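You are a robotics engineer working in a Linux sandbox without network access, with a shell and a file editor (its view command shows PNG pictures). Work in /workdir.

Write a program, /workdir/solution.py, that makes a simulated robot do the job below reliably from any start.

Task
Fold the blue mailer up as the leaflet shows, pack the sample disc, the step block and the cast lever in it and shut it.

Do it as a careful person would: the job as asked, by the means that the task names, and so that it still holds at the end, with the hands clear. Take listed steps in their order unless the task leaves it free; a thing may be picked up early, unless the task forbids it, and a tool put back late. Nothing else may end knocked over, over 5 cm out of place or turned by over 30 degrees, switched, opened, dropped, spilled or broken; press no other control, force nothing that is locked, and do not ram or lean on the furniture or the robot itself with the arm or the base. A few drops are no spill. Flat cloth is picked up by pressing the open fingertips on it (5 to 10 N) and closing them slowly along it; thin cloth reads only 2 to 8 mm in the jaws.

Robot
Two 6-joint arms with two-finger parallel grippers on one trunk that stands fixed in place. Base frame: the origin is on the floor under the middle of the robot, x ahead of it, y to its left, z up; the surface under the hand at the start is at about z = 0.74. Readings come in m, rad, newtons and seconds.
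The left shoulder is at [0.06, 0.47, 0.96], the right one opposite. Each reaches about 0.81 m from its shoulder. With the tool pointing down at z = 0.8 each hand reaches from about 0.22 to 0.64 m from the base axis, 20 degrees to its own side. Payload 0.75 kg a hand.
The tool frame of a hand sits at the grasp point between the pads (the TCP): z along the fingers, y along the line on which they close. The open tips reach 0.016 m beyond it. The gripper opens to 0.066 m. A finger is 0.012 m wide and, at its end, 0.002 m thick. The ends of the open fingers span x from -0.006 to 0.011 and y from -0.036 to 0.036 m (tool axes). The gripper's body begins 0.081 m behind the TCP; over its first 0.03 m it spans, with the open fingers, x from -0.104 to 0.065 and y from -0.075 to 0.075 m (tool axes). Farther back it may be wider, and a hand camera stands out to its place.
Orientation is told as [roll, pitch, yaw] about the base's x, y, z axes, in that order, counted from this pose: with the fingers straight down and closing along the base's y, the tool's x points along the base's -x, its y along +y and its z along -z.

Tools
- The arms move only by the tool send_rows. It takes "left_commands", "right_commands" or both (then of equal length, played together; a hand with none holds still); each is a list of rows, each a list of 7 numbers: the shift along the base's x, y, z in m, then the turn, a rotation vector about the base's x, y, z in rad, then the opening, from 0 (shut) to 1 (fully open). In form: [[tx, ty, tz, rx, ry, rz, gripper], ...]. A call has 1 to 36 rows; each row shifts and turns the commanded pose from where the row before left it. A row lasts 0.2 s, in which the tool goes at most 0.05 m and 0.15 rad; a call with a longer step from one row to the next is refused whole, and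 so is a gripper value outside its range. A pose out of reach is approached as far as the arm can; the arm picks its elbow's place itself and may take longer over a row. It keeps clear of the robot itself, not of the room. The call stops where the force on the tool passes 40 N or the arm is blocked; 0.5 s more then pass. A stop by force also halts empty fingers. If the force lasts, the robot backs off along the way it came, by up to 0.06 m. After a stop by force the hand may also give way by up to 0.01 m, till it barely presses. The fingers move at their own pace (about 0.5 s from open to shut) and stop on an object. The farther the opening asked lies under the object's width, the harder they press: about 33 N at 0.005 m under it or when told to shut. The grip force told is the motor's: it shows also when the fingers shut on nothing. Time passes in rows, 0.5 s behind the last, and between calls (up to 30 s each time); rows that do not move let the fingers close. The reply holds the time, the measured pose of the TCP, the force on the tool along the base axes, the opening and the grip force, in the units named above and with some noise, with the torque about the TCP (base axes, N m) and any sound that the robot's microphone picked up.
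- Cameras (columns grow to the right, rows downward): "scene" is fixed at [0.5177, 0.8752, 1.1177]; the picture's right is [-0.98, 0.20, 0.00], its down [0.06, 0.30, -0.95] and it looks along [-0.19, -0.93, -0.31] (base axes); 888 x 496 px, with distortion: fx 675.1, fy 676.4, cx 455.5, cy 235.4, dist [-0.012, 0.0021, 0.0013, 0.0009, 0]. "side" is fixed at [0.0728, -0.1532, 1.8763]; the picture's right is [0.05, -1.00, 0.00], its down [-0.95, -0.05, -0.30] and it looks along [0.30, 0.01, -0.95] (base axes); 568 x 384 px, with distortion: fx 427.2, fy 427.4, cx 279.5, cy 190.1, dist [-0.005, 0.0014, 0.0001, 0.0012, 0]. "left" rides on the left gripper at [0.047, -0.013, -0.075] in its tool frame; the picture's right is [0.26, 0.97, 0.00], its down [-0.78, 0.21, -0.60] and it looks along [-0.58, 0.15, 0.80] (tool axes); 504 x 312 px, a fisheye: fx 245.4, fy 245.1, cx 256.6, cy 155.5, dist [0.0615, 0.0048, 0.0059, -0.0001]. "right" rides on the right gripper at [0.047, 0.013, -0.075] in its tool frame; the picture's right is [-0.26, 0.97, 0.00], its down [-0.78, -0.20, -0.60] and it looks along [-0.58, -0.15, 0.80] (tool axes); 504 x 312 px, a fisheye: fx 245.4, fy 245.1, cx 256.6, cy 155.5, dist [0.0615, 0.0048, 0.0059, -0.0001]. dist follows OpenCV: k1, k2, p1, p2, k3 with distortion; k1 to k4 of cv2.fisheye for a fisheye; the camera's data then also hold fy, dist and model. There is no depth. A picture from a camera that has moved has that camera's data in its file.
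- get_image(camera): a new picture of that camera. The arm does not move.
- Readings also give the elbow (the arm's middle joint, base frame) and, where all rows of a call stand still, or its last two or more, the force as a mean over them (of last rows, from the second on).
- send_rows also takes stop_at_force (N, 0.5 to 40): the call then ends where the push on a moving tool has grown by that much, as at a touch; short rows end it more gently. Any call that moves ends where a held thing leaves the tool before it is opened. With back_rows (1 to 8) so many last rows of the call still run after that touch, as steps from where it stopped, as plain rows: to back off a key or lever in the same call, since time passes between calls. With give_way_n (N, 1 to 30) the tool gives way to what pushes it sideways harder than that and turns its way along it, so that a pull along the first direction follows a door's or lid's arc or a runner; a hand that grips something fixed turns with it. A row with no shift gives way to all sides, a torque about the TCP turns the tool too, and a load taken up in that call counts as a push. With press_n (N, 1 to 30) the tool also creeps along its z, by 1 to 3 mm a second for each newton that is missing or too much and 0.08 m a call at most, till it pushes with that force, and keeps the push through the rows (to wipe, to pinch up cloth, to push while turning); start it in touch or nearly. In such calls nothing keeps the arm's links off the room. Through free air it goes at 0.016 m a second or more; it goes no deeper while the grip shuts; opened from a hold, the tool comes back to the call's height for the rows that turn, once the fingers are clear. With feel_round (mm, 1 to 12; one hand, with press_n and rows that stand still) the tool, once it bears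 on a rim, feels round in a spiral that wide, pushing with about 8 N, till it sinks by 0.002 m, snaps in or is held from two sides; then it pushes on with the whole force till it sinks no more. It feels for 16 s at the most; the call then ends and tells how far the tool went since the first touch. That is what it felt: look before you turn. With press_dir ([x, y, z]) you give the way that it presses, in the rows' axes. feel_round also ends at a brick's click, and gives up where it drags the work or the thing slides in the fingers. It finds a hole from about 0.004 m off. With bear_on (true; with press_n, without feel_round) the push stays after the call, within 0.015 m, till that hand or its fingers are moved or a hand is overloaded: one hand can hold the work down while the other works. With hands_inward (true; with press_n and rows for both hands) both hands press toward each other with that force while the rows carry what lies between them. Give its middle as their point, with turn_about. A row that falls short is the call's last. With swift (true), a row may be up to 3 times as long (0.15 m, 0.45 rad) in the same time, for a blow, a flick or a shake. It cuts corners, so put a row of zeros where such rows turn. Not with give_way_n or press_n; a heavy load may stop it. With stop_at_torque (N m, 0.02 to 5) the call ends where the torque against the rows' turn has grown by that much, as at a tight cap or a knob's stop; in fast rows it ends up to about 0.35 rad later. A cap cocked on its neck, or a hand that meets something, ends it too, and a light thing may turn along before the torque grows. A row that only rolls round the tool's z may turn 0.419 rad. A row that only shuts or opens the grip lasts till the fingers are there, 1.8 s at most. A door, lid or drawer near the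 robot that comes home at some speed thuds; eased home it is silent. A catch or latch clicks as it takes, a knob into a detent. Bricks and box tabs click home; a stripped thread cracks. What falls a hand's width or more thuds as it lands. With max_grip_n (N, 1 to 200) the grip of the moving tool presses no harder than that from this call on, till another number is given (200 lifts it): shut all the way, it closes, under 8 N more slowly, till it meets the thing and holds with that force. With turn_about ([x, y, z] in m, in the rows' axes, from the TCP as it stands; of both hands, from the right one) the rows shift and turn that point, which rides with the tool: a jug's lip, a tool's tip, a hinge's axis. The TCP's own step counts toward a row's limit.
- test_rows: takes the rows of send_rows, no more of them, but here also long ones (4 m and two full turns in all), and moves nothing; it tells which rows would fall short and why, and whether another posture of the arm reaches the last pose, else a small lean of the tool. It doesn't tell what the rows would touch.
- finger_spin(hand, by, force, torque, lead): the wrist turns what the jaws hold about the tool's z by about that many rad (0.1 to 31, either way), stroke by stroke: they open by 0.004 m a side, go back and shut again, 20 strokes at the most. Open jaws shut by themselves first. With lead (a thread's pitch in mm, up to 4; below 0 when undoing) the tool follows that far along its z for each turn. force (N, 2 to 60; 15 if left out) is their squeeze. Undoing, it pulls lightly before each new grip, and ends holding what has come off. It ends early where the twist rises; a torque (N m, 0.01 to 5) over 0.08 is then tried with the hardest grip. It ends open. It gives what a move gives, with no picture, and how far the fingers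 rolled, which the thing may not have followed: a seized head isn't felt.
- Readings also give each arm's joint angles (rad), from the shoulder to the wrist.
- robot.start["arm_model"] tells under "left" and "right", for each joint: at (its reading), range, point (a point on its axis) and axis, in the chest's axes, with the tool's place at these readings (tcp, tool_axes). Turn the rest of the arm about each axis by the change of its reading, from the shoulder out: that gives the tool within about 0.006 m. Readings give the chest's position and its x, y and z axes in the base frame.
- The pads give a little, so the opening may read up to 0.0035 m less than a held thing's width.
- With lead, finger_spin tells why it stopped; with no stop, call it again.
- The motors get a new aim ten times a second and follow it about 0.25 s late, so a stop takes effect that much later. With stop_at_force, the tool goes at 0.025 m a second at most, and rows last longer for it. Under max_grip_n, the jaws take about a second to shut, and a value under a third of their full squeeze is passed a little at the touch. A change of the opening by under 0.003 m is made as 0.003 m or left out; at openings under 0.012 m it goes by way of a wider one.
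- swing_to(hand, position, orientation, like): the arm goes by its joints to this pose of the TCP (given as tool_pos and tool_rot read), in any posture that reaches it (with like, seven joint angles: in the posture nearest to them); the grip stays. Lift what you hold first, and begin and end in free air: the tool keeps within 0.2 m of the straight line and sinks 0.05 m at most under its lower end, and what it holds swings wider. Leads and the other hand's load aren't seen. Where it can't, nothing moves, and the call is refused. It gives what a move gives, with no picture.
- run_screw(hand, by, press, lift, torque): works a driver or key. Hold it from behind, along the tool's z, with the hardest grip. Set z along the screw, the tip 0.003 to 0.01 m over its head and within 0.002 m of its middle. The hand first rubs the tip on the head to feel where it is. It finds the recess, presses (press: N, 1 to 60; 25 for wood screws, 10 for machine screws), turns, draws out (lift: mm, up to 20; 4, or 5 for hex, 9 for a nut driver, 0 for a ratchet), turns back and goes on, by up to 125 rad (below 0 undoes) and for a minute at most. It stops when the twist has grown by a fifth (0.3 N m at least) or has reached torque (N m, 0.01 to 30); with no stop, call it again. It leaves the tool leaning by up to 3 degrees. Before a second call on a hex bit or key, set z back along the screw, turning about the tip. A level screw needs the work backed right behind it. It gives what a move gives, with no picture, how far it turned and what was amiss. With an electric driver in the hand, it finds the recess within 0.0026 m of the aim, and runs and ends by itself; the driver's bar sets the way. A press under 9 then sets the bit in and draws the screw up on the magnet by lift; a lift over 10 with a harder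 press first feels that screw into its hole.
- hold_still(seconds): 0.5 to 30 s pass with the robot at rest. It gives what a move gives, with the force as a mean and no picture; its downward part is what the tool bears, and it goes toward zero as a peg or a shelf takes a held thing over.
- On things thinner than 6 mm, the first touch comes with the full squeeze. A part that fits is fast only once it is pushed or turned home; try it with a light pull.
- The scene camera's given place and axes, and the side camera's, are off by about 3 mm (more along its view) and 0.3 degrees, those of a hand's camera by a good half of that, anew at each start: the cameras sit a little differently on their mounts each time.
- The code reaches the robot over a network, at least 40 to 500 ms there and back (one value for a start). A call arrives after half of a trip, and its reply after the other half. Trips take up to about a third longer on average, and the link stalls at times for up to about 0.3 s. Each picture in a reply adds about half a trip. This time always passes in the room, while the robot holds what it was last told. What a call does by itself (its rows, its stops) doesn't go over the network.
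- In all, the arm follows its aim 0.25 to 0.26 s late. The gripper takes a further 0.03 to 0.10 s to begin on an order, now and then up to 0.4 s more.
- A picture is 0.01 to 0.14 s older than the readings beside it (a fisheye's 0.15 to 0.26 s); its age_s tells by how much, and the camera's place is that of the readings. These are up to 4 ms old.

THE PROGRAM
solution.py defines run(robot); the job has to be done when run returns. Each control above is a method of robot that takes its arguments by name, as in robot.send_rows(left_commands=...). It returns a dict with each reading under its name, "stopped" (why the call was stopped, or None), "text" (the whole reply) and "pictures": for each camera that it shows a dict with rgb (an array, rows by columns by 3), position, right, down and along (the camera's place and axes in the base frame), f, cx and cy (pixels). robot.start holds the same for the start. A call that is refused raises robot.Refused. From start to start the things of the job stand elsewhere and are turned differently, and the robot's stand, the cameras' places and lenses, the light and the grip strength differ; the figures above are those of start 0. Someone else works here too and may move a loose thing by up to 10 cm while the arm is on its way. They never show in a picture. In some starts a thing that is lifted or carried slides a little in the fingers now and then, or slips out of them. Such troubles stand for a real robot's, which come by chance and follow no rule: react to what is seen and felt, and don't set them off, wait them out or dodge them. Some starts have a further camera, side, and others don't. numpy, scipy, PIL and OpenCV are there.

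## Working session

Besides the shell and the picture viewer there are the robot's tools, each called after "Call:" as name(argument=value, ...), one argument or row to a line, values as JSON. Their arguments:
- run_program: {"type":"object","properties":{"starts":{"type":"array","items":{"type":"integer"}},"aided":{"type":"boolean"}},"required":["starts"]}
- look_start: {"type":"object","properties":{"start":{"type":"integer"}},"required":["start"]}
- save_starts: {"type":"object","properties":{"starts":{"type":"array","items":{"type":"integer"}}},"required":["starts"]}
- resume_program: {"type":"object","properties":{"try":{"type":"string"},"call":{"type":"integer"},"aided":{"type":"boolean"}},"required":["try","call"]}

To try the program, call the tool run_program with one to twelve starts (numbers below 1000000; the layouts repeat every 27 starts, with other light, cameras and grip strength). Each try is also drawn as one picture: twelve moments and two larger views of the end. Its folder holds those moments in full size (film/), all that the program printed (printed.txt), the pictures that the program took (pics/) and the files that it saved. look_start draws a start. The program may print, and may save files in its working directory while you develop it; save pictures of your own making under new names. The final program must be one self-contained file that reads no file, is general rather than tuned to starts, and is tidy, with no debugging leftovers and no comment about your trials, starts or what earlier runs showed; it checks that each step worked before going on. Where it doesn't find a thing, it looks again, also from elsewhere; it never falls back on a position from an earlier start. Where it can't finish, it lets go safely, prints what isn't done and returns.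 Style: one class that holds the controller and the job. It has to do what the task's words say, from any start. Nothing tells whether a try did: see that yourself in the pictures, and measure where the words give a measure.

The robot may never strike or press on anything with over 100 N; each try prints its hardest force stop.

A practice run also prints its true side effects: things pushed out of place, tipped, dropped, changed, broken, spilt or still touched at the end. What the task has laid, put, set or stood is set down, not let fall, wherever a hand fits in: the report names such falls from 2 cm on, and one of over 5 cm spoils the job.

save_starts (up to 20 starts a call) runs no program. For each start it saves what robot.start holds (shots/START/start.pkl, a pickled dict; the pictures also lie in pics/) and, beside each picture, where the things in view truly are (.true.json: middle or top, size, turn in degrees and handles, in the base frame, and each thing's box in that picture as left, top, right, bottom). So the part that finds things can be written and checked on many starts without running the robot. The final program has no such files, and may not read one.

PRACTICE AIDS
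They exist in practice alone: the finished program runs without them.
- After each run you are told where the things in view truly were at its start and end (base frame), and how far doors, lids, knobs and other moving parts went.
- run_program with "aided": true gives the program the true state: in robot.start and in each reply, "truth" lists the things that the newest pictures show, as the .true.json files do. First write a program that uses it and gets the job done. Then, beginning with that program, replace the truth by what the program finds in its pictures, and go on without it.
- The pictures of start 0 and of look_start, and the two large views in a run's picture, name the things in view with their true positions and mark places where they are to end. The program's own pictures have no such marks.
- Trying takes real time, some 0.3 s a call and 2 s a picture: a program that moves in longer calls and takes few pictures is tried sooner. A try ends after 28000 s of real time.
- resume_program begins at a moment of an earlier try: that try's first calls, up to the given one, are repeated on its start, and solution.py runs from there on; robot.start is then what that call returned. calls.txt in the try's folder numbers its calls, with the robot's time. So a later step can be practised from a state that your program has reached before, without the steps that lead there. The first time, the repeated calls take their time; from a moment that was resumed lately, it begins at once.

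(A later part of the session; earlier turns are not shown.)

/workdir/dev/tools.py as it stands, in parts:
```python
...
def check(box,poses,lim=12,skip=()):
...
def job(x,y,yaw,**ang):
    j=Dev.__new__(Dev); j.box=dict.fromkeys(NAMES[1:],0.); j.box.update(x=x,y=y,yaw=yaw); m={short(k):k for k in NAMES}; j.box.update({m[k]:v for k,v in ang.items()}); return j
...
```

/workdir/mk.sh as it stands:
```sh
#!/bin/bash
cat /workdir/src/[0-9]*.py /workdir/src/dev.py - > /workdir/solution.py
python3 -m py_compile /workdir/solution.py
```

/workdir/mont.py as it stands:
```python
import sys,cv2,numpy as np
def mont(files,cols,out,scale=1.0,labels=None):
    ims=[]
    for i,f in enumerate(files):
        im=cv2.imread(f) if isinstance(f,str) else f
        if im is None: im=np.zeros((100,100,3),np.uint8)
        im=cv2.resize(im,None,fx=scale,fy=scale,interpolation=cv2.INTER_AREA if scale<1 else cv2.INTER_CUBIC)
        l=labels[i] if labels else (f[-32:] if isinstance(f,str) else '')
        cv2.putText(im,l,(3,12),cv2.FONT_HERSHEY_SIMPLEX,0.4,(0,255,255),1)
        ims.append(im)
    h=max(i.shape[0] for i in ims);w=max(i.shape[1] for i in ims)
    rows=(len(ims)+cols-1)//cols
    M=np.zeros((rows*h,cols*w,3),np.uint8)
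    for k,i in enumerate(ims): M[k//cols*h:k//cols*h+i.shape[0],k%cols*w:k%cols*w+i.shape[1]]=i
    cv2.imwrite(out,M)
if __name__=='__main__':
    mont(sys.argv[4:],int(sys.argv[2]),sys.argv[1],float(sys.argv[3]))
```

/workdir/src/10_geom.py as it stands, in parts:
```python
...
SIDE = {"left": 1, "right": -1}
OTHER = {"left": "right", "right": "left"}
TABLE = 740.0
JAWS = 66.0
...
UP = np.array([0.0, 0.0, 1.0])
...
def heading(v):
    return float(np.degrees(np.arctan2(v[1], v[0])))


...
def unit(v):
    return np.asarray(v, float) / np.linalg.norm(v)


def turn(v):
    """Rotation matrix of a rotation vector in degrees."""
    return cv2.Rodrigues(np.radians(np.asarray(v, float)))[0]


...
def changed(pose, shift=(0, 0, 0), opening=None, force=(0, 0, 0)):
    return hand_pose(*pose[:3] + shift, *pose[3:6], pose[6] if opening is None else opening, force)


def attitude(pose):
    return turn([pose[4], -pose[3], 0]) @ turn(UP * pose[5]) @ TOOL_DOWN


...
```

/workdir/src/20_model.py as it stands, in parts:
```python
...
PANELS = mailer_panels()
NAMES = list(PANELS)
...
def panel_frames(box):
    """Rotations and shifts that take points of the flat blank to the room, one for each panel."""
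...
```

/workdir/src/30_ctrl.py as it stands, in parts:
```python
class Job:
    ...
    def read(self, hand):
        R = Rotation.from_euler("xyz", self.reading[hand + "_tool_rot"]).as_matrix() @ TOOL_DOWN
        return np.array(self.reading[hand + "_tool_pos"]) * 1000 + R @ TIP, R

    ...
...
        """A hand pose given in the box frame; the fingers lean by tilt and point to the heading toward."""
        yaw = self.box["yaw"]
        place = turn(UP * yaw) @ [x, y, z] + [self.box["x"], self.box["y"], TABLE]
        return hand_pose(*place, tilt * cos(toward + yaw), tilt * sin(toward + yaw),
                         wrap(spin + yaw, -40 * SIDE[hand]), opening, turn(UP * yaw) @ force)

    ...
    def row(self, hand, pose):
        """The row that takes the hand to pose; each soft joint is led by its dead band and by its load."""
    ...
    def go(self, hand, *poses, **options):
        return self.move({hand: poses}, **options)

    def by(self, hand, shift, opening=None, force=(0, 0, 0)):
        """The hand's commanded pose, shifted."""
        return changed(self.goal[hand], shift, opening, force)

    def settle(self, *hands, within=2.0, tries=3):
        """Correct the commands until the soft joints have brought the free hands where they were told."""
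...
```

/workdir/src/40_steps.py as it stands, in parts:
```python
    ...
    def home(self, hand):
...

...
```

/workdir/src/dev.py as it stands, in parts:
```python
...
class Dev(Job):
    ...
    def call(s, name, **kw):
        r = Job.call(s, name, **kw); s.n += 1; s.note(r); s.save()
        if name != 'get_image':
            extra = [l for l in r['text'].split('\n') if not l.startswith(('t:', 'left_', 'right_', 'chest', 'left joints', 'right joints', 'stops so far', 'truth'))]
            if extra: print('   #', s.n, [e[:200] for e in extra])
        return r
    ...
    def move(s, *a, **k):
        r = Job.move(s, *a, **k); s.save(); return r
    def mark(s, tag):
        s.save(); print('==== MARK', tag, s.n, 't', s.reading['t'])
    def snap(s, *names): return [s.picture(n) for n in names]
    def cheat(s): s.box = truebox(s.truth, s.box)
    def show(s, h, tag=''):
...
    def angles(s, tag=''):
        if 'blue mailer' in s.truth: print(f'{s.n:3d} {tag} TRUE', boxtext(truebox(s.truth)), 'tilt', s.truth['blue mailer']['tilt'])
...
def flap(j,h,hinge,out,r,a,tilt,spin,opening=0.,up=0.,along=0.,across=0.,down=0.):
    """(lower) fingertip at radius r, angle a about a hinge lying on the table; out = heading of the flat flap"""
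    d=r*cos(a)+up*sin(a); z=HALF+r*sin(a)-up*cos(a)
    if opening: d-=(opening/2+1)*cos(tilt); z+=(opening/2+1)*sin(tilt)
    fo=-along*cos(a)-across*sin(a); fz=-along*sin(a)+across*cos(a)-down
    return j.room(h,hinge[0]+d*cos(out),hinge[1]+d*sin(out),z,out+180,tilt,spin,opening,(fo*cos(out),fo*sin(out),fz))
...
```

```bash
cd /workdir; cat src/30_ctrl.py src/40_steps.py src/dev.py; cat dev/all.py
```

```text
class Job:
    """The controller and the job."""

    def __init__(self, robot):
        self.robot = robot
        self.reading = {k: v for k, v in robot.start.items() if k != "pictures"}
        self.fixed_cameras = [name for name in ("scene", "side") if name in robot.start["pictures"]]
        self.offsets = {hand: np.zeros(6) for hand in HANDS}
        self.mounts = {name: np.zeros(6) for name in (*HANDS, *self.fixed_cameras)}
        self.sent, self.goal, self.lead = {}, {}, {hand: np.zeros(6) for hand in HANDS}
        for hand in HANDS:
            self.restart(hand, self.reading[hand + "_width"] * 1000)
        self.box = None
        self.parts = {}

    # ---------------------------------------------------------------------------- readings

    def call(self, name, **arguments):
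        reply = getattr(self.robot, name)(**arguments)
        self.reading.update({k: v for k, v in reply.items() if k != "pictures"})
        return reply

    def read(self, hand):
        R = Rotation.from_euler("xyz", self.reading[hand + "_tool_rot"]).as_matrix() @ TOOL_DOWN
        return np.array(self.reading[hand + "_tool_pos"]) * 1000 + R @ TIP, R

    def width(self, hand):
        return self.reading[hand + "_width"] * 1000

    def force(self, hand):
        return np.array(self.reading[hand + "_contact_force"])

    def pose(self, hand):
        return pose_of(hand, *true_frame(hand, *self.read(hand), self.offsets[hand]), self.width(hand))

    def restart(self, hand, opening):
        """Take the measured pose for the commanded one."""
        self.sent[hand] = self.read(hand)
        self.goal[hand] = hand_pose(*self.pose(hand)[:6], opening)
        self.lead[hand] = np.zeros(6)

    def assume(self, hand, force):
        """After a press, go on from where the hand is, as if it pushed with this force."""
        self.restart(hand, self.goal[hand][6])
        for _ in range(2):
            self.row(hand, self.by(hand, (0, 0, 0), force=force))

    def room(self, hand, x, y, z, toward=0.0, tilt=0.0, spin=0.0, opening=0.0, force=(0, 0, 0)):
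        """A hand pose given in the box frame; the fingers lean by tilt and point to the heading toward."""
        yaw = self.box["yaw"]
        place = turn(UP * yaw) @ [x, y, z] + [self.box["x"], self.box["y"], TABLE]
        return hand_pose(*place, tilt * cos(toward + yaw), tilt * sin(toward + yaw),
                         wrap(spin + yaw, -40 * SIDE[hand]), opening, turn(UP * yaw) @ force)

    def local(self, point):
        return turn(UP * -self.box["yaw"]) @ (np.asarray(point)[:3] - [self.box["x"], self.box["y"], TABLE])

    # ------------------------------------------------------------------------------ motion

    def move(self, paths, speed=200.0, rest=0, **options):
        """Take each hand in paths through its poses; tell whether the robot got through without a stop."""
        tracks = {}
        for hand, poses in paths.items():
            tracks[hand], last = [], self.goal[hand]
            for pose in poses:
                swing = np.linalg.norm(pose[3:5] - last[3:5]) + abs(pose[5] - last[5])
                n = int(np.ceil(max(np.linalg.norm(pose[:3] - last[:3]) / (speed * 0.2), swing / 6.5,
                                    np.linalg.norm(pose[7:] - last[7:]) / 6, 0.5)))
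                tracks[hand] += [last + (pose - last) * (i + 1) / n for i in range(n)]
                last = pose
        length = max(map(len, tracks.values())) + rest
        for first in range(0, length, 36):
            commands = {}
            for hand, track in tracks.items():
                track += track[-1:] * (length - len(track))
                commands[hand + "_commands"] = [self.row(hand, pose) for pose in track[first:first + 36]]
            reply = self.call("send_rows", **commands, **options)
            for hand in tracks:
                if reply["stopped"] or f"{hand} hand out of reach" in reply["text"]:
                    self.restart(hand, self.goal[hand][6])
            if reply["stopped"]:
                return False
        return True

    def aim(self, hand, pose):
        return read_frame(hand, pose[:3], attitude(pose), self.offsets[hand])

    def row(self, hand, pose):
        """The row that takes the hand to pose; each soft joint is led by its dead band and by its load."""
        (p0, R0), (p1, R1) = self.aim(hand, self.goal[hand]), self.aim(hand, pose)
        J = np.array([[*np.radians(np.cross(axis, p1 - point)), *axis] for axis, point in joint_axes(hand, p1, R1)]).T
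        travel = np.linalg.lstsq(J, np.r_[p1 - p0, turn_of(R1 @ R0.T)], rcond=None)[0]
        self.lead[hand] = np.clip(self.lead[hand] + 4 * travel, -DEAD_BAND, DEAD_BAND)
        load = np.degrees(pose[7:] @ J[:3]) / STIFFNESS
        (p0, R0), (p1, R1) = self.sent[hand], true_frame(hand, p1, R1, self.lead[hand] + load)
        shift, swing = p1 - R1 @ TIP - p0 + R0 @ TIP, turn_of(R1 @ R0.T)
        shift *= min(1.0, 49.5 / (np.linalg.norm(shift) + 1e-9))
        swing *= min(1.0, 8.5 / (np.linalg.norm(swing) + 1e-9))
        R1 = turn(swing) @ R0
        self.sent[hand], self.goal[hand] = (p0 - R0 @ TIP + shift + R1 @ TIP, R1), np.array(pose, float)
        return [*map(float, shift / 1000), *map(float, np.radians(swing)), float(np.clip(pose[6] / JAWS, 0, 1))]

    def go(self, hand, *poses, **options):
        return self.move({hand: poses}, **options)

    def by(self, hand, shift, opening=None, force=(0, 0, 0)):
        """The hand's commanded pose, shifted."""
        return changed(self.goal[hand], shift, opening, force)

    def settle(self, *hands, within=2.0, tries=3):
        """Correct the commands until the soft joints have brought the free hands where they were told."""
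        for _ in range(tries):
            paths = {}
            for hand in hands:
                (p, R), (p0, R0) = self.read(hand), self.aim(hand, self.goal[hand])
                if np.linalg.norm(p - p0) > within or np.linalg.norm(turn_of(R @ R0.T)) > within:
                    paths[hand] = [self.goal[hand]]
                    self.goal[hand] = self.pose(hand)
                    self.sent[hand] = (self.sent[hand][0] + 0.7 * (p - p0),
                                       turn(0.7 * turn_of(R @ R0.T)) @ self.sent[hand][1])
            if not paths:
                return
            self.move(paths)

    def press(self, forces, way=(0, 0, -1), limit=25.0):
        """Push along way until each hand in forces bears on something with about its force."""
        way, travelled = np.asarray(way, float), 0.0
        while travelled < limit:
            missing = {hand: force + self.force(hand) @ way for hand, force in forces.items()}
            steps = {hand: float(np.clip(lack / 2.2, 1.5, 4.0)) for hand, lack in missing.items() if lack > 1.5}
            if not steps:
                return True
            self.move({hand: [self.by(hand, way * step)] for hand, step in steps.items()})
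            travelled += max(steps.values())
        return False

    # ------------------------------------------------------------------------------ vision

    def picture(self, name):
        """A new picture, with the camera's place as read."""
        cam = make_camera(self.call("get_image", camera=name)["pictures"][name])
        cam.name = name
        if name in HANDS:
            cam.hand = self.read(name)
        return cam

    def placed(self, cam):
        """The camera where the calibration puts it, and how it answers to changes of the calibration."""
        cam = SimpleNamespace(**vars(cam), lever=np.zeros((6, 12 + 6 * len(self.mounts))))
        column, mount = 12 + 6 * list(self.mounts).index(cam.name), self.mounts[cam.name]
        axes = np.eye(3)
        if cam.name in HANDS:
            (p0, R0), (p1, axes) = cam.hand, true_frame(cam.name, *cam.hand, self.offsets[cam.name])
            cam.p, cam.R = p1 + axes @ R0.T @ (cam.p - p0), axes @ R0.T @ cam.R
            for i, (axis, point) in enumerate(joint_axes(cam.name, p1, axes)):
                cam.lever[:, 6 * HANDS.index(cam.name) + i] = [*np.radians(np.cross(axis, cam.p - point)), *axis]
        cam.lever[:, column:column + 6] = np.kron(np.eye(2), axes)
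        cam.pivot = cam.p
        cam.slack = np.repeat([1.0, 0.25] if cam.name in HANDS else [0.3, 0.03], 3)
        return shifted(cam, cam.lever[:, column:column + 6] @ mount)

    def calibrate(self, pictures, reaches):
        """Fit the blank's place, the joints' errors and the cameras' mounts to pictures of the flat blank."""
        spread = np.concatenate([[1.0, 1.0, 1.2, 2.5, 2.0, 2.0] * 2] +
                                [np.repeat([2.0, 0.25] if name in HANDS else [4.0, 0.35], 3) for name in self.mounts])
        fit = fit_mailer(self.box, {"x": 20, "y": 20, "yaw": 3}, [self.placed(cam) for cam in pictures], spread, reaches)
        return fit

    def adopt(self, fit):
        self.box = fit.box
        for i, name in enumerate(self.mounts):
            self.mounts[name] = self.mounts[name] + fit.shared[12 + 6 * i:18 + 6 * i]
        for i, hand in enumerate(HANDS):
            aim = self.aim(hand, self.goal[hand])
            self.offsets[hand] = self.offsets[hand] + fit.shared[6 * i:6 * i + 6]
            self.goal[hand][:6] = pose_of(hand, *true_frame(hand, *aim, self.offsets[hand]), 0)[:6]

    # ------------------------------------------------------------------------------- steps

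    def home(self, hand):
        return hand_pose(330, 340 * SIDE[hand], 950, 0, 0, -30 * SIDE[hand], JAWS)

    def survey(self):
        """Find the blank, and calibrate the arms and cameras on it."""
        self.move({hand: [self.home(hand)] for hand in HANDS})
        pictures = [self.picture(name) for name in self.fixed_cameras]
        self.box = search_blank(pictures)
        self.adopt(self.calibrate(pictures, (12, 8, 5, 3)))
        middle = self.room("left", 60, 0, 0)
        x, y = np.clip(middle[0], 330, 390), np.clip(middle[1], -60, 60)
        for hand, s in SIDE.items():
            for dx, dy, z, tilt, spin in ((0, 190, 70, 50, 0), (-30, 80, 100, 0, 0), (0, 170, 70, 30, -90),
                                          (0, 90, 110, 0, -90), (0, 190, 70, 35, -140), (20, 110, 110, 0, -150)):
                self.go(hand, hand_pose(x + dx, y + s * dy, TABLE + z, 0, -s * tilt, s * spin, JAWS), rest=1)
                pictures.append(self.picture(hand))
            self.go(hand, self.home(hand))
        for reaches in ((30, 24, 16, 12, 8, 5), (8, 5, 3, 3)):
            fit = self.calibrate(pictures, reaches)
            self.adopt(fit)
        return fit


# ======================================================================== development only
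import pickle, os, time
np.set_printoptions(precision=1, suppress=True, linewidth=200)
TRUE = {'front': 'front wall', 'back': 'back wall', 'lid': 'lid', 'tuck': 'tuck flap'}
for _h in HANDS:
    TRUE.update({f'{_h} {a}': f'{_h} {b}' for a, b in (('outer', 'outer wall'), ('top', 'wall top'), ('inner', 'inner wall'), ('back ear', 'back ear'), ('front ear', 'front ear'), ('wing', 'lid wing'))})
def short(k): return k if ' ' not in k else ''.join(w[0] for w in k.split()).upper()
def truebox(T, old=None):
    m = T['blue mailer']; st = dict(old or dict.fromkeys(NAMES[1:], 0.)); st.update(x=m['centre'][0]*1000, y=m['centre'][1]*1000, yaw=wrap(m['yaw']+90.))
    for k, n in TRUE.items():
        if n in T: st[k] = T[n]['now']
    return st
def boxtext(b): return f"({b['x']:.0f},{b['y']:.0f},{b['yaw']:.1f}) " + ' '.join(f'{short(k)}={b[k]:.0f}' for k in NAMES[1:] if abs(b[k]) > 1.4)
class Dev(Job):
    def __init__(s, robot, resume=None):
        s.n = 0; s.truth = {}; s.log = {}; s.mem = {}
        if resume:
            st = pickle.load(open(f'/workdir/runs/{resume[0]}/state.pkl', 'rb'))
            s.__dict__.update(pickle.loads(st[resume[1]])); s.robot = robot; s.log = {k: v for k, v in st.items() if k <= s.n}
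            s.goal = {h: np.r_[g, 0, 0, 0][:10] for h, g in s.goal.items()}
            old = {h: s.read(h)[0] for h in HANDS}; s.reading.update({k: v for k, v in robot.start.items() if k != 'pictures'}); s.note(robot.start)
            print('resumed; hands differ by', *[s.read(h)[0] - old[h] for h in HANDS])
        else:
            Job.__init__(s, robot); s.note(robot.start)
    def note(s, r):
        for t in r.get('truth', []): s.truth[t['name'].replace('blue mailer ', '')] = dict(t, n=s.n)
        s.reading.pop('truth', None)
    def save(s):
        s.log[s.n] = pickle.dumps({k: v for k, v in s.__dict__.items() if k not in ('robot', 'log')}); pickle.dump(s.log, open('state.pkl', 'wb'))
    def call(s, name, **kw):
        r = Job.call(s, name, **kw); s.n += 1; s.note(r); s.save()
        if name != 'get_image':
            extra = [l for l in r['text'].split('\n') if not l.startswith(('t:', 'left_', 'right_', 'chest', 'left joints', 'right joints', 'stops so far', 'truth'))]
            if extra: print('   #', s.n, [e[:200] for e in extra])
        return r
    def picture(s, name):
        cam = Job.picture(s, name); cv2.imwrite(f'p{s.n:03d}_{name}.png', cam.rgb[..., ::-1])
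        pickle.dump(({k: v for k, v in vars(cam).items() if k not in ('rgb', 'light', 'blue', 'dark')}, s.offsets, s.mounts, s.box, s.truth, s.reading), open(f'p{s.n:03d}_{name}.pkl', 'wb'))
        return cam
    def move(s, *a, **k):
        r = Job.move(s, *a, **k); s.save(); return r
    def mark(s, tag):
        s.save(); print('==== MARK', tag, s.n, 't', s.reading['t'])
    def snap(s, *names): return [s.picture(n) for n in names]
    def cheat(s): s.box = truebox(s.truth, s.box)
    def show(s, h, tag=''):
        p = s.pose(h); print(f'{s.n:3d} {tag} {h[0]} at', s.local(p) if s.box else p[:3], 'err', turn(UP * -s.box['yaw']) @ (p - s.goal[h])[:3], 'F', turn(UP * -s.box['yaw']) @ -s.force(h), f'w {s.width(h):.1f}')
    def angles(s, tag=''):
        if 'blue mailer' in s.truth: print(f'{s.n:3d} {tag} TRUE', boxtext(truebox(s.truth)), 'tilt', s.truth['blue mailer']['tilt'])
def qof(h,p,R):
    A=joint_axes(h,p,R); S,E,W=A[0][1],A[2][1],A[3][1]; n,f,m,z=A[1][0],A[3][0],A[4][0],A[5][0]; u=np.degrees(np.arccos((E-S)[2]/306))*np.sign((E-S)[:2]@(W-S)[:2])
    return np.array([heading(W-S),u,-np.degrees(np.arcsin(f[2]))-u,np.degrees(np.arctan2(np.cross(n,m)@f,n@m)),np.degrees(np.arccos(f@z)),np.degrees(np.arctan2(np.cross(m,R[:,1])@z,m@R[:,1]))])
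def flap(j,h,hinge,out,r,a,tilt,spin,opening=0.,up=0.,along=0.,across=0.,down=0.):
    """(lower) fingertip at radius r, angle a about a hinge lying on the table; out = heading of the flat flap"""
    d=r*cos(a)+up*sin(a); z=HALF+r*sin(a)-up*cos(a)
    if opening: d-=(opening/2+1)*cos(tilt); z+=(opening/2+1)*sin(tilt)
    fo=-along*cos(a)-across*sin(a); fz=-along*sin(a)+across*cos(a)-down
    return j.room(h,hinge[0]+d*cos(out),hinge[1]+d*sin(out),z,out+180,tilt,spin,opening,(fo*cos(out),fo*sin(out),fz))
def hold(j,h,x,y,toward,tilt,spin,force=20,opening=0):
    p=j.room(h,x,y,12,toward,tilt,spin,opening); j.go(h,changed(p,[0,0,90]),p); j.settle(h)
    j.go(h,j.by(h,[0,0,-9]),j.by(h,[0,0,-9],force=(0,0,-force)),speed=50); j.show(h,'hold')
def pick(j,h,H,out,R,spin,tilt=35,gap=5,along=11,across=5,top=54):
    at=lambda r,a,**k:flap(j,h,H,out,r,a,tilt,spin,66,**k)
    p=at(R+gap,0,up=-5); j.go(h,changed(p,[0,0,60]),p); j.settle(h)
    j.go(h,j.by(h,[0,0,-6]),speed=30); j.show(h,'table')
    j.goal[h][:3]=j.pose(h)[:3]; j.lead[h]*=0
    t=unit(np.cross(UP,j.goal[h][:3]-[60,470*SIDE[h],0])); n=-turn(UP*(j.box['yaw']+out))[:,0]; t*=np.sign(t@n); s=(gap+2)/(t@n)
    if not j.go(h,j.by(h,[0,0,0],force=(0,0,-4)),j.by(h,t*s,force=t*7-UP*4),speed=25): return
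    j.show(h,'slid'); j.goal[h][:3]=j.pose(h)[:3]; d=j.goal[h]-at(R,0); d[3:]=0; print('   d',j.local(d+j.room(h,0,0,0)))
    if not j.go(h,at(R-1,0,along=along,down=3)+d,at(R-1,0,along=along,across=2)+d,*[at(R-1,a,along=along,across=min(across,2+a*.3))+d for a in (3,7,12,*range(18,top+1,6))],speed=100): return
    j.show(h,'lift'); j.angles(); j.show(OTHER[h])
    j.go(h,at(R+25,top-8)+d,at(R+35,12)+d); j.settle(h); j.snap(h); j.angles('rest'); j.cheat()
import glob,sys
exec(''.join(open(f).read() for f in sorted(glob.glob('/workdir/src/[0-9]*.py'))+['/workdir/src/dev.py','/workdir/dev/tools.py']))
```

```bash
cd /workdir; cat dev/tools.py; ls v | head -50; ls runs; ls start0 start0/pics; cat runs/029_start20/printed.txt | tail -40; tail -30 runs/029_start20/solution.py
```

```text
sys.path.insert(0,'/workdir')
from mont import mont
import json
def loadp(f):
    """-> job-like object, raw camera"""
    d,off,mounts,box,truth,reading=pickle.load(open(f,'rb')); rgb=cv2.imread(f[:-4]+'.png')[...,::-1].copy()
    cam=make_camera(dict(rgb=rgb,right=[1,0,0],down=[0,1,0],along=[0,0,1],position=[0,0,0],f=1,cx=0,cy=0)); vars(cam).update(d)
    j=Dev.__new__(Dev); j.offsets,j.mounts,j.box,j.truth,j.reading=off,mounts,box,truth,reading; j.n=0
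    return j,cam
def overlay(box,cam,scale=2):
    e=visible_edges(panel_frames(box),cam); im=cv2.resize(cam.rgb[...,::-1],None,fx=scale,fy=scale,interpolation=cv2.INTER_CUBIC)
    if e is not None:
        for q in e.pixels: cv2.circle(im,tuple(int(round((v+.5)*scale-.5)) for v in q),1,(0,0,255),-1)
    return im
def joints(h,pose):
    R=attitude(pose); A=joint_axes(h,pose[:3],R); S,E,W=A[0][1],A[2][1],A[3][1]; n,f,m,z=A[1][0],A[3][0],A[4][0],A[5][0]
    return dict(reach=np.linalg.norm(W-S),upper=np.degrees(np.arccos((E-S)[2]/306)),r1=np.degrees(np.arctan2(np.cross(n,m)@f,n@m)),pitch=np.degrees(np.arccos(f@z)),r2=np.degrees(np.arctan2(np.cross(m,R[:,1])@z,m@R[:,1])))
def pieces(h,pose):
    def bx(x0,x1,y0,y1,z0,z1): return np.array([(x,y,z) for x in(x0,x1) for y in(y0,y1) for z in(z0,z1)],float)
    G={}; a=pose[6]/2
    for s in(1,-1):
        G['f%+d'%s]=np.array([(x,s*(a+y),z) for z,xs,ys in((16,(-1,10),(0,1.5)),(-30,(-20,22),(2,21)),(-50,(-26,27),(3,26)),(-76,(-20,20),(5,25))) for x in xs for y in ys],float)
    c=-13*SIDE[h]
    G.update(rail=bx(-30,20,-76,76,-101,-77),motor=bx(-40,14,-30,30,-135,-100),wrist=bx(-25,25,-35,35,-225,-135),d405=bx(-106,-40,-24,24,-132,-90),fish=bx(20,62,c-11,c+11,-100,-74))
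    R=attitude(pose); G={k:(v-TIP)@R.T+pose[:3] for k,v in G.items()}
    A=joint_axes(h,pose[:3],R)
    for k,(p,q) in dict(fore=(A[2][1],A[3][1]),upper=(A[0][1],A[2][1])).items():
        u=unit(q-p); v=unit(np.cross(u,A[1][0])); G[k]=np.array([e+28*i*v+28*j*A[1][0] for e in(p,q) for i in(1,-1) for j in(1,-1)])
    return G
def solids(box):
    Rs,ts=panel_frames(box)
    return {n:np.concatenate([np.c_[p.corners,np.full(len(p.corners),z)] for z in(HALF,-HALF)])@R.T+t for (n,p),R,t in zip(PANELS.items(),Rs,ts)}
PLAT=np.array([(x,y,z) for x in(-300,180) for y in(-650,650) for z in(770,830)],float)
TAB=np.array([(x,y,z) for x in(100,900) for y in(-650,650) for z in(700,740)],float)
from scipy.optimize import nnls
def gap(A,B):
    c=A.mean(0); M=(A[:,None]-B[None]).reshape(-1,3)
    if len(M)>400: 
        from scipy.spatial import ConvexHull
        M=M[ConvexHull(M).vertices]
    w,_=nnls(np.r_[M.T,np.full((1,len(M)),1e4)],[0,0,0,1e4],maxiter=2000); d=np.linalg.norm(w@M)
    if d>.05: return d
    from scipy.spatial import ConvexHull
    return ConvexHull(M).equations[:,3].max()
def check(box,poses,lim=12,skip=()):
    S=solids(box) if box else {}; S.update(plat=PLAT,table=TAB); G={h:pieces(h,p) for h,p in poses.items()}; out=[]
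    def near(A,B): return (np.maximum(A.min(0)-B.max(0),B.min(0)-A.max(0))<lim).all()
    for h in G:
        j=joints(h,poses[h]); out.append(f"[{h[0]} R{j['reach']:.0f} u{j['upper']:.0f} r{j['r1']:.0f} p{j['pitch']:.0f} r{j['r2']:.0f}]")
        others=dict(S)
        if h=='left' and 'right' in G: others.update({'R.'+k:v for k,v in G['right'].items()})
        for k,A in G[h].items():
            for n,B in others.items():
                if n in skip or (k=='upper' and n=='plat') or not near(A,B): continue
                g=gap(A,B)
                if g<lim: out.append(f'{k}/{short(n)}:{g:.0f}')
    return ' '.join(out)
def draw(box,poses,az=200,el=30,centre=None,scale=1.,size=(420,520)):
    from scipy.spatial import ConvexHull
    v=-np.array([cos(el)*cos(az),cos(el)*sin(az),sin(el)]); r=unit(np.cross(v,UP)); d=np.cross(v,r); c=np.array([box['x'],box['y'],820]) if centre is None else centre
    items=[(V,(200,130,60)) for V in solids(box).values()]+[(V,(90,90,90) if h=='left' else (70,110,70)) for h,p in poses.items() for V in pieces(h,p).values()]+[(PLAT,(50,50,50))]
    H,W=size; Z=np.full(size,1e9); im=np.full((H,W,3),(150,190,215),np.uint8); yy,xx=np.mgrid[:H,:W]
    for V,col in items:
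        Q=np.c_[(V-c)@r*scale+W/2,(V-c)@d*scale+H/2,(V-c)@v]; hull=ConvexHull(Q)
        for s,e in zip(hull.simplices,hull.equations):
            if e[2]>-1e-3: continue
            m=np.zeros(size,np.uint8); cv2.fillConvexPoly(m,np.round(Q[s,:2]*16).astype(np.int32),1,shift=4); z=np.clip(-(e[0]*xx+e[1]*yy+e[3])/e[2],Q[s,2].min(),Q[s,2].max())
            k=(m>0)&(z<Z); Z[k]=z[k]; im[k]=np.clip(np.array(col)*(.55+.6*abs(e[:3]@unit([.4,.6,.7]))),0,255)
    return im
def job(x,y,yaw,**ang):
    j=Dev.__new__(Dev); j.box=dict.fromkeys(NAMES[1:],0.); j.box.update(x=x,y=y,yaw=yaw); m={short(k):k for k in NAMES}; j.box.update({m[k]:v for k,v in ang.items()}); return j
def qof(h,p,R):
    A=joint_axes(h,p,R); S,E,W=A[0][1],A[2][1],A[3][1]; n,f,m,z=A[1][0],A[3][0],A[4][0],A[5][0]; u=np.degrees(np.arccos((E-S)[2]/306))*np.sign((E-S)[:2]@(W-S)[:2])
    return np.array([heading(W-S),u,-np.degrees(np.arcsin(f[2]))-u,np.degrees(np.arctan2(np.cross(n,m)@f,n@m)),np.degrees(np.arccos(f@z)),np.degrees(np.arctan2(np.cross(m,R[:,1])@z,m@R[:,1]))])
def states(run):
    st=pickle.load(open(f'/workdir/runs/{run}/state.pkl','rb')); out={}
    for n in st: j=Dev.__new__(Dev); j.__dict__.update(pickle.loads(st[n])); out[n]=j
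    return out
a.png
b.png
003_start0
004_start20
005_start20
006_start20
007_start20
008_start20
009_start20
010_start10
010_start20
011_start20
012_start20
012_start3
012_start41
013_start20
014_start20
015_start20
016_start20
017_start20
018_start20
019_start20
020_start20
021_start20
022_start20
023_start20
024_start20
025_start20
026_start20
027_start20
028_start20
029_start20
start0:
pics

start0/pics:
000_left.json
000_left.png
000_right.json
000_right.png
000_scene.json
000_scene.png
000_side.json
000_side.png
resumed; hands differ by [ 0.1 -0.1  0.3] [-0.7 -1.  -0.1]
115 hold l at [19.7 33.9  2.2] err [-0.3 -1.1 -0.8] F [  3.7   1.3 -14.1] w 0.0
120 table r at [-107.    21.8   21.4] err [ 0.8 -0.2  1.5] F [ 7.4 -4.8 -9.4] w 66.0
121 slid r at [-100.9   34.3   21.4] err [-0.9  0.4  0. ] F [ 10.1   3.2 -10.5] w 66.0
   d [ 1.9 12.3  0.5]
122 lift r at [-73.8  30.8  73.9] err [-2.  -3.5 -2.8] F [13.  -1.9 -8. ] w 66.0
122  TRUE (381,47,85.0) front=48 tilt 0
122  l at [23.6 31.9  2.1] err [ 3.6 -3.1 -0.9] F [ -4.3  -4.1 -20.3] w 0.0
124 rest TRUE (381,47,85.0) front=21 tilt 0
==== MARK picked 124 t 179.9
125  r at [-116.2   35.9    5.7] err [-3.   0.9 -1.7] F [ 6.3 -3.4 -2.4] w 0.0
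125  TRUE (381,47,85.0) front=21 tilt 0
126  r at [-60.   35.4  55. ] err [4.5 0.4 1.6] F [ 5.5 -1.1 -0.6] w 0.0
126 max TRUE (381,47,85.0) front=93 tilt 0
128 rest TRUE (381,47,85.0) front=46 tilt 0
129  r at [-24.9  36.7  37.6] err [ 1.9  1.7 -2.7] F [ 7.9 -2.8 -8.8] w 0.0
129 max TRUE (381,47,85.0) front=137 LFE=-3 RFE=-3 tilt 0
131 rest TRUE (381,47,85.0) front=71 tilt 0
   # 132 ['stopped in row 9 (left hand): the force on the tool passed its limit at 40 N (the readings are from after the stop); the commanded pose is now the measured one']
132  r at [-14.2  36.3  33.7] err [0. 0. 0.] F [ 1.2  0.3 -4.3] w 0.0
132 max TRUE (384,52,85.0) front=145 LFE=-25 RFE=-25 tilt 0
134 rest TRUE (384,52,85.0) front=77 LFE=-8 RFE=-8 tilt 0
135  r at [-8.2 38.6 28.3] err [ 3.8  3.6 10.5] F [  8.4  -4.5 -19.2] w 0.0
135 max TRUE (391,62,85.0) front=147 LFE=-26 RFE=-26 tilt 0
137 rest TRUE (391,62,85.0) front=82 LFE=-10 RFE=-10 tilt 0
138  r at [-6.8 38.9 23.8] err [ 3.6  3.9 12.2] F [  9.1  -4.6 -21.5] w 0.0
138 max TRUE (396,71,86.0) front=146 LFE=-25 RFE=-25 tilt 0
140 rest TRUE (397,72,86.0) front=84 LFE=-11 RFE=-11 tilt 0
141  r at [-6.4 37.3 19.6] err [ 3.1  2.3 15.2] F [ 13.2  -7.  -26.6] w 0.0
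141 max TRUE (403,79,86.0) front=144 LFE=-21 RFE=-21 tilt 0
143 rest TRUE (403,79,86.0) front=84 LFE=-11 RFE=-11 tilt 0
==== MARK front 143 t 213.8
    if opening: d-=(opening/2+1)*cos(tilt); z+=(opening/2+1)*sin(tilt)
    fo=-along*cos(a)-across*sin(a); fz=-along*sin(a)+across*cos(a)-down
    return j.room(h,hinge[0]+d*cos(out),hinge[1]+d*sin(out),z,out+180,tilt,spin,opening,(fo*cos(out),fo*sin(out),fz))
def hold(j,h,x,y,toward,tilt,spin,force=20,opening=0):
    p=j.room(h,x,y,12,toward,tilt,spin,opening); j.go(h,changed(p,[0,0,90]),p); j.settle(h)
    j.go(h,j.by(h,[0,0,-9]),j.by(h,[0,0,-9],force=(0,0,-force)),speed=50); j.show(h,'hold')
def pick(j,h,H,out,R,spin,tilt=35,gap=5,along=11,across=5,top=54):
    at=lambda r,a,**k:flap(j,h,H,out,r,a,tilt,spin,66,**k)
    p=at(R+gap,0,up=-5); j.go(h,changed(p,[0,0,60]),p); j.settle(h)
    j.go(h,j.by(h,[0,0,-6]),speed=30); j.show(h,'table')
    j.goal[h][:3]=j.pose(h)[:3]; j.lead[h]*=0
    t=unit(np.cross(UP,j.goal[h][:3]-[60,470*SIDE[h],0])); n=-turn(UP*(j.box['yaw']+out))[:,0]; t*=np.sign(t@n); s=(gap+2)/(t@n)
    if not j.go(h,j.by(h,[0,0,0],force=(0,0,-4)),j.by(h,t*s,force=t*7-UP*4),speed=25): return
    j.show(h,'slid'); j.goal[h][:3]=j.pose(h)[:3]; d=j.goal[h]-at(R,0); d[3:]=0; print('   d',j.local(d+j.room(h,0,0,0)))
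    if not j.go(h,at(R-1,0,along=along,down=3)+d,at(R-1,0,along=along,across=2)+d,*[at(R-1,a,along=along,across=min(across,2+a*.3))+d for a in (3,7,12,*range(18,top+1,6))],speed=100): return
    j.show(h,'lift'); j.angles(); j.show(OTHER[h])
    j.go(h,at(R+25,top-8)+d,at(R+35,12)+d); j.settle(h); j.snap(h); j.angles('rest'); j.cheat()
def run(robot):
    j=Dev(robot,('018_start20',110)); j.cheat()
    hold(j,'left',20,35,180,35,-90,13)
    h='right'; H=(-61.5,22)
    pick(j,h,H,180,69.2,-90); j.mark('picked')
    if j.box['front']<10: return
    H=(-61.5,35)
    at=lambda r,a,f=0:flap(j,h,H,180,r,a,50,-90,0,3,across=f)
    j.go(h,at(95,5),at(52,10)); j.show(h); j.angles()
    for top in (90,135,155,165,172,180):
        j.go(h,*[at(52,a,7) for a in np.arange(20 if top==90 else 80,top,12)],at(52,top,7),speed=100); j.show(h); j.angles('max')
        j.go(h,*[at(52,a) for a in np.arange(top,75,-15)],at(54,60 if top>100 else 30),speed=100); j.snap('side'); j.angles('rest')
    j.mark('front')
```

View /workdir/start0/pics/000_scene.png

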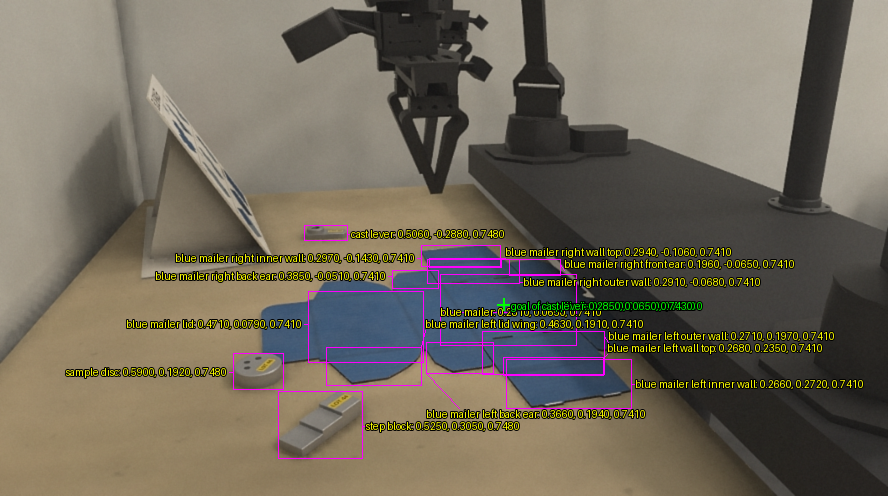

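```bash
cd /workdir; python3 - <<'EOF'
import re
s=open('src/30_ctrl.py').read()
# drop assume
a=s.index('    def assume'); b=s.index('    def room')
s=s[:a]+s[b:]
old=s[s.index('        tracks = {}\n'):s.index('        for first in range(0, length, 36):')]
new='''        tracks = {hand: [self.goal[hand]] for hand in paths}
        for k in range(max(map(len, paths.values()))):
            steps = {hand: poses[min(k, len(poses) - 1)] - tracks[hand][-1] for hand, poses in paths.items()}
            n = int(np.ceil(max(max(np.linalg.norm(step[:3]) / (speed * 0.2), np.linalg.norm(step[7:]) / 6, 0.5,
                                    (np.linalg.norm(step[3:5]) + abs(step[5])) / 6.5) for step in steps.values())))
            for hand, step in steps.items():
                tracks[hand] += [tracks[hand][-1] + step * (i + 1) / n for i in range(n)]
        tracks = {hand: track[1:] + track[-1:] * rest for hand, track in tracks.items()}
'''
s=s.replace(old,new)
old=s[s.index('        for first in range(0, length, 36):'):s.index('            reply = self.call("send_rows"')]
new='''        for first in range(0, max(map(len, tracks.values())), 36):
            commands = {hand + "_commands": [self.row(hand, pose) for pose in track[first:first + 36]]
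                        for hand, track in tracks.items()}
'''
s=s.replace(old,new)
open('src/30_ctrl.py','w').write(s)
d=open('src/dev.py').read()
d=d[:d.index('def flap(')]
open('src/dev.py','w').write(d)
EOF
cat > src/50_fold.py <<'EOF'
    # --------------------------------------------------------------------------- folding

    def spot(self, panel, u, v, angles=(), depth=0.0):
        """Box frame place of the blank's point (u, v), and its panel's axes, with some creases at other angles."""
        Rs, ts = panel_frames({**self.box, **dict(angles), "x": 0, "y": 0, "yaw": 0})
        R, t = Rs[NAMES.index(panel)], ts[NAMES.index(panel)]
        return R @ [u, v, depth] + t - UP * TABLE, R

    def lower_finger(self, pose):
        """The pose shifted so that the lower of the open fingertips is where their middle was."""
        across = attitude(pose)[:, 1]
        return changed(pose, across * np.sign(across[2]) * (pose[6] / 2 + 1), force=pose[7:])

    def hold(self, hand, x, y, toward, tilt, spin, force=13.0):
        """Press the base on the table with the shut fingertips."""
        pose = self.room(hand, x, y, 12, toward, tilt, spin)
        self.go(hand, changed(pose, UP * 100), pose)
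        self.settle(hand)
        self.go(hand, self.by(hand, UP * -9), self.by(hand, UP * -9, force=UP * -force), speed=50)

    def push(self, hand, poses, **options):
        """Take a hand through poses while the other, which holds the base, braces against it."""
        held = self.goal[OTHER[hand]]
        braces = [changed(held, force=(*-0.6 * pose[7:9], held[9])) for pose in poses]
        return self.move({hand: poses, OTHER[hand]: braces}, **options)

    def pry(self, hand, panel, u, v, spin, tilt=35.0):
        """Crease up a panel that lies on the table, by the grip of one fingertip on its edge at (u, v)."""
        out = np.cross(PANELS[panel].axis, UP) * -1

        def at(beyond, angle, along=0.0, across=0.0, depth=0.0):
            point, R = self.spot(panel, *(u, v) + out[:2] * beyond, {panel: angle}, depth)
            return self.lower_finger(self.room(hand, *point, heading(-out), tilt, spin, JAWS,
                                               R @ (UP * across - out * along)))

        self.go(hand, changed(at(5, 0), UP * 70), at(5, 0, depth=5))
        self.settle(hand)
        self.go(hand, self.by(hand, UP * -6), speed=30)
        self.show(hand, 'table')
        self.goal[hand][:3], self.lead[hand] = self.pose(hand)[:3], np.zeros(6)
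        inward = turn(UP * self.box["yaw"]) @ -out
        way = unit(np.cross(UP, self.goal[hand][:3] - [60, 470 * SIDE[hand], 0]))
        way *= np.sign(way @ inward)
        self.go(hand, self.by(hand, 0, force=UP * -4), self.by(hand, way * 7 / (way @ inward), force=way * 7 - UP * 4), speed=25)
        self.show(hand, 'slid')
        self.goal[hand][:3] = self.pose(hand)[:3]
        slip = self.goal[hand][:3] - at(0, 0)[:3]
        print('   slip', turn(UP * -self.box["yaw"]) @ slip)
        poses = [at(-1, 0, 11, -3)] + [at(-1, a, 11, min(5, 2 + 0.3 * a)) for a in (0, 3, 7, *range(12, 55, 6))]
        self.push(hand, [changed(pose, slip, force=pose[7:]) for pose in poses], speed=100)
        self.show(hand, 'lift'); self.angles(); self.show(OTHER[hand])
        self.push(hand, [changed(at(25, 46), slip), changed(at(35, 12), slip)])
EOF
python3 - <<'EOF'
exec(open('/workdir/dev/all.py').read())
for n in ('front','back','tuck','left inner','right inner'): print(n, np.cross(PANELS[n].axis,UP)*-1)
j=job(380,47,85,front=78)
print(j.spot('tuck',313,0,{'tuck':30})[0], j.spot('front',-130.7,22,{'front':30})[0])
for x,y,tw,t,sp in ((0,0,0,25,90),(0,0,0,25,0),(0,0,0,25,180),(-25,0,0,25,180),(-25,0,0,25,90),(-25,0,0,25,-90),(-30,0,0,20,180),(0,0,0,25,-90)):
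    p=j.room('right',x,y,3,tw,t,sp); print((x,y,tw,t,sp),check(j.box,{'right':p},skip=('base','table')))
    for a in (110,125,145):
        print('      ',a,check({**j.box,'back':a},{'right':p},lim=0,skip=('base','table','front')))
for sp in (90,-90):
  for v in (0,-30,30):
    p=j.lower_finger(j.room('left',318,v,1,180,35,sp,66)); print(sp,v,p[:3],check(j.box,{'left':p}))
EOF
```

```text
front [-1. -0. -0.]
back [ 1. -0. -0.]
tuck [ 1. -0. -0.]
left inner [-0.  1. -0.]
right inner [-0. -1.  0.]
[304.6   0.   32.7] [-121.4   22.    36. ]
(0, 0, 0, 25, 90) [r R526 u63 r21 p38 r-135] rail/front:1
       110 [r R526 u63 r21 p38 r-135] rail/lid:-12
       125 [r R526 u63 r21 p38 r-135] rail/lid:-47 motor/lid:-8 wrist/lid:-8 wrist/tuck:-25 d405/lid:-1 d405/LW:-1 fore/tuck:-10
       145 [r R526 u63 r21 p38 r-135] f+1/lid:-9 f-1/lid:-20 rail/lid:-44 motor/lid:-3 d405/lid:-3 d405/LW:-3 fish/lid:-11
(0, 0, 0, 25, 0) [r R532 u64 r20 p39 r-45] fish/front:-2
       110 [r R532 u64 r20 p39 r-45] d405/lid:-28
       125 [r R532 u64 r20 p39 r-45] rail/lid:-6 motor/lid:-21 wrist/lid:-8 wrist/tuck:-19 fore/tuck:-12
       145 [r R532 u64 r20 p39 r-45] f+1/lid:-34 f-1/lid:-34 rail/lid:-3 fish/lid:-12
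(0, 0, 0, 25, 180) [r R526 u63 r21 p38 r134] rail/front:6
       110 [r R526 u63 r21 p38 r134]
       125 [r R526 u63 r21 p38 r134] wrist/lid:-0 wrist/tuck:-11 fish/lid:-19 fore/tuck:-8
       145 [r R526 u63 r21 p38 r134] f+1/lid:-27 f-1/lid:-27 rail/lid:-18 motor/lid:-15 motor/tuck:-6 d405/tuck:-3
(-25, 0, 0, 25, 180) [r R504 u59 r24 p34 r129] f+1/front:-9 f-1/front:-9 rail/front:11
       110 [r R504 u59 r24 p34 r129]
       125 [r R504 u59 r24 p34 r129] fish/lid:-9
       145 [r R504 u59 r24 p34 r129] f+1/lid:-13 f-1/lid:-13 rail/lid:-25 motor/lid:-10 motor/tuck:-26
(-25, 0, 0, 25, 90) [r R505 u59 r24 p34 r-140] f+1/front:-9 rail/front:11 fish/front:8
       110 [r R505 u59 r24 p34 r-140]
       125 [r R505 u59 r24 p34 r-140] rail/lid:-27 wrist/tuck:-2
       145 [r R505 u59 r24 p34 r-140] f-1/lid:-21 rail/lid:-33 motor/lid:-10 motor/tuck:-14 wrist/tuck:-5 d405/lid:-17 d405/tuck:-8 d405/LW:-14 fish/lid:-9
(-25, 0, 0, 25, -90) [r R510 u60 r23 p35 r40] f-1/front:-9 rail/front:11
       110 [r R510 u60 r23 p35 r40]
       125 [r R510 u60 r23 p35 r40] rail/lid:-27 wrist/tuck:-2
       145 [r R510 u60 r23 p35 r40] f+1/lid:-21 rail/lid:-33 motor/lid:-10 motor/tuck:-14 wrist/tuck:-5 d405/lid:-17 d405/tuck:-8 d405/RW:-14 fish/lid:-3
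(-30, 0, 0, 20, 180) [r R514 u60 r16 p40 r137] f+1/front:-9 f-1/front:-9
       110 [r R514 u60 r16 p40 r137]
       125 [r R514 u60 r16 p40 r137] wrist/tuck:-2 fish/lid:-13
       145 [r R514 u60 r16 p40 r137] f+1/lid:-16 f-1/lid:-16 rail/lid:-27 motor/lid:-7 motor/tuck:-22
(0, 0, 0, 25, -90) [r R531 u64 r21 p39 r44] rail/front:1
       110 [r R531 u64 r21 p39 r44] rail/lid:-12
       125 [r R531 u64 r21 p39 r44] rail/lid:-47 motor/lid:-8 wrist/lid:-8 wrist/tuck:-25 d405/lid:-1 d405/RW:-1 fore/tuck:-10
       145 [r R531 u64 r21 p39 r44] f+1/lid:-20 f-1/lid:-9 rail/lid:-44 motor/lid:-3 d405/lid:-3 d405/RW:-3
90 0 [405.3 336.  760.5] [l R353 u40 r-52 p47 r-135] f-1/tuck:4 f-1/table:1
90 -30 [435.2 333.4 760.5] [l R383 u43 r-49 p49 r-139] f-1/tuck:4 f-1/table:1
90 30 [375.4 338.7 760.5] [l R323 u37 r-54 p45 r-131] f-1/tuck:4 f-1/table:1
-90 0 [405.3 336.  760.5] [l R361 u41 r-51 p47 r44] f+1/tuck:4 f+1/table:1
-90 -30 [435.2 333.4 760.5] [l R391 u44 r-48 p50 r40] f+1/tuck:4 f+1/table:1
-90 30 [375.4 338.7 760.5] [l R331 u38 r-54 p45 r48] f+1/tuck:4 f+1/table:1
```

```bash
cd /workdir; ./mk.sh <<'EOF'
def run(robot):
    j=Dev(robot,('029_start20',131)); j.cheat()
    j.go('right',j.by('right',[0,-20,100])); j.go('left',j.by('left',UP*10),j.by('left',UP*120),j.home('left'))
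    j.hold('right',-12,0,0,25,180); j.show('right','hold'); j.cheat(); j.mark('held')
    h='left'
    j.pry(h,'tuck',313,0,-90); j.snap('scene'); j.angles('rest'); j.cheat(); j.mark('pried')
    if j.box['tuck']<8: return
    def at(panel,u,ang,tilt,f=0,v=0):
        p,R=j.spot(panel,u,v,ang,-2.5); p[2]=max(p[2],5); return j.room(h,*p,180,tilt,-90,0,R@UP*f)
    j.go(h,j.room(h,345,0,12,180,45,-90,0),j.room(h,335,0,5,180,45,-90,0)); j.settle(h); j.show(h)
    j.go(h,j.room(h,290,0,5,180,45,-90,0),speed=60); j.show(h); j.angles()
    j.push(h,[j.room(h,x,0,z,180,45,-90,0,(-2,0,0)) for x,z in ((250,10),(200,12),(160,14))],speed=80); j.show(h); j.snap('scene'); j.angles()
    j.push(h,[at('back',124,{'back':a},45,4) for a in (25,40,55,70)],speed=80); j.show(h); j.snap('scene'); j.angles(); j.show('right')
    j.push(h,[at('back',122,{'back':a},45,6) for a in (85,100)],speed=80); j.show(h); j.snap('scene'); j.angles(); j.show('right'); j.mark('100')
    j.push(h,[at('back',120,{'back':a},t,f) for a,t,f in ((115,45,8),(130,40,11))],speed=80); j.show(h); j.snap('scene'); j.angles(); j.show('right')
    j.push(h,[at('back',120,{'back':a},t,f) for a,t,f in ((143,35,13),)],speed=80); j.show(h); j.snap('scene'); j.angles(); j.show('right')
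    j.push(h,[at('back',120,{'back':a},45,0) for a in (125,110,95,80,60)],speed=80); j.show(h); j.snap('scene'); j.angles(); j.show('right'); j.mark('back')
EOF
```

```text
(no output)
```

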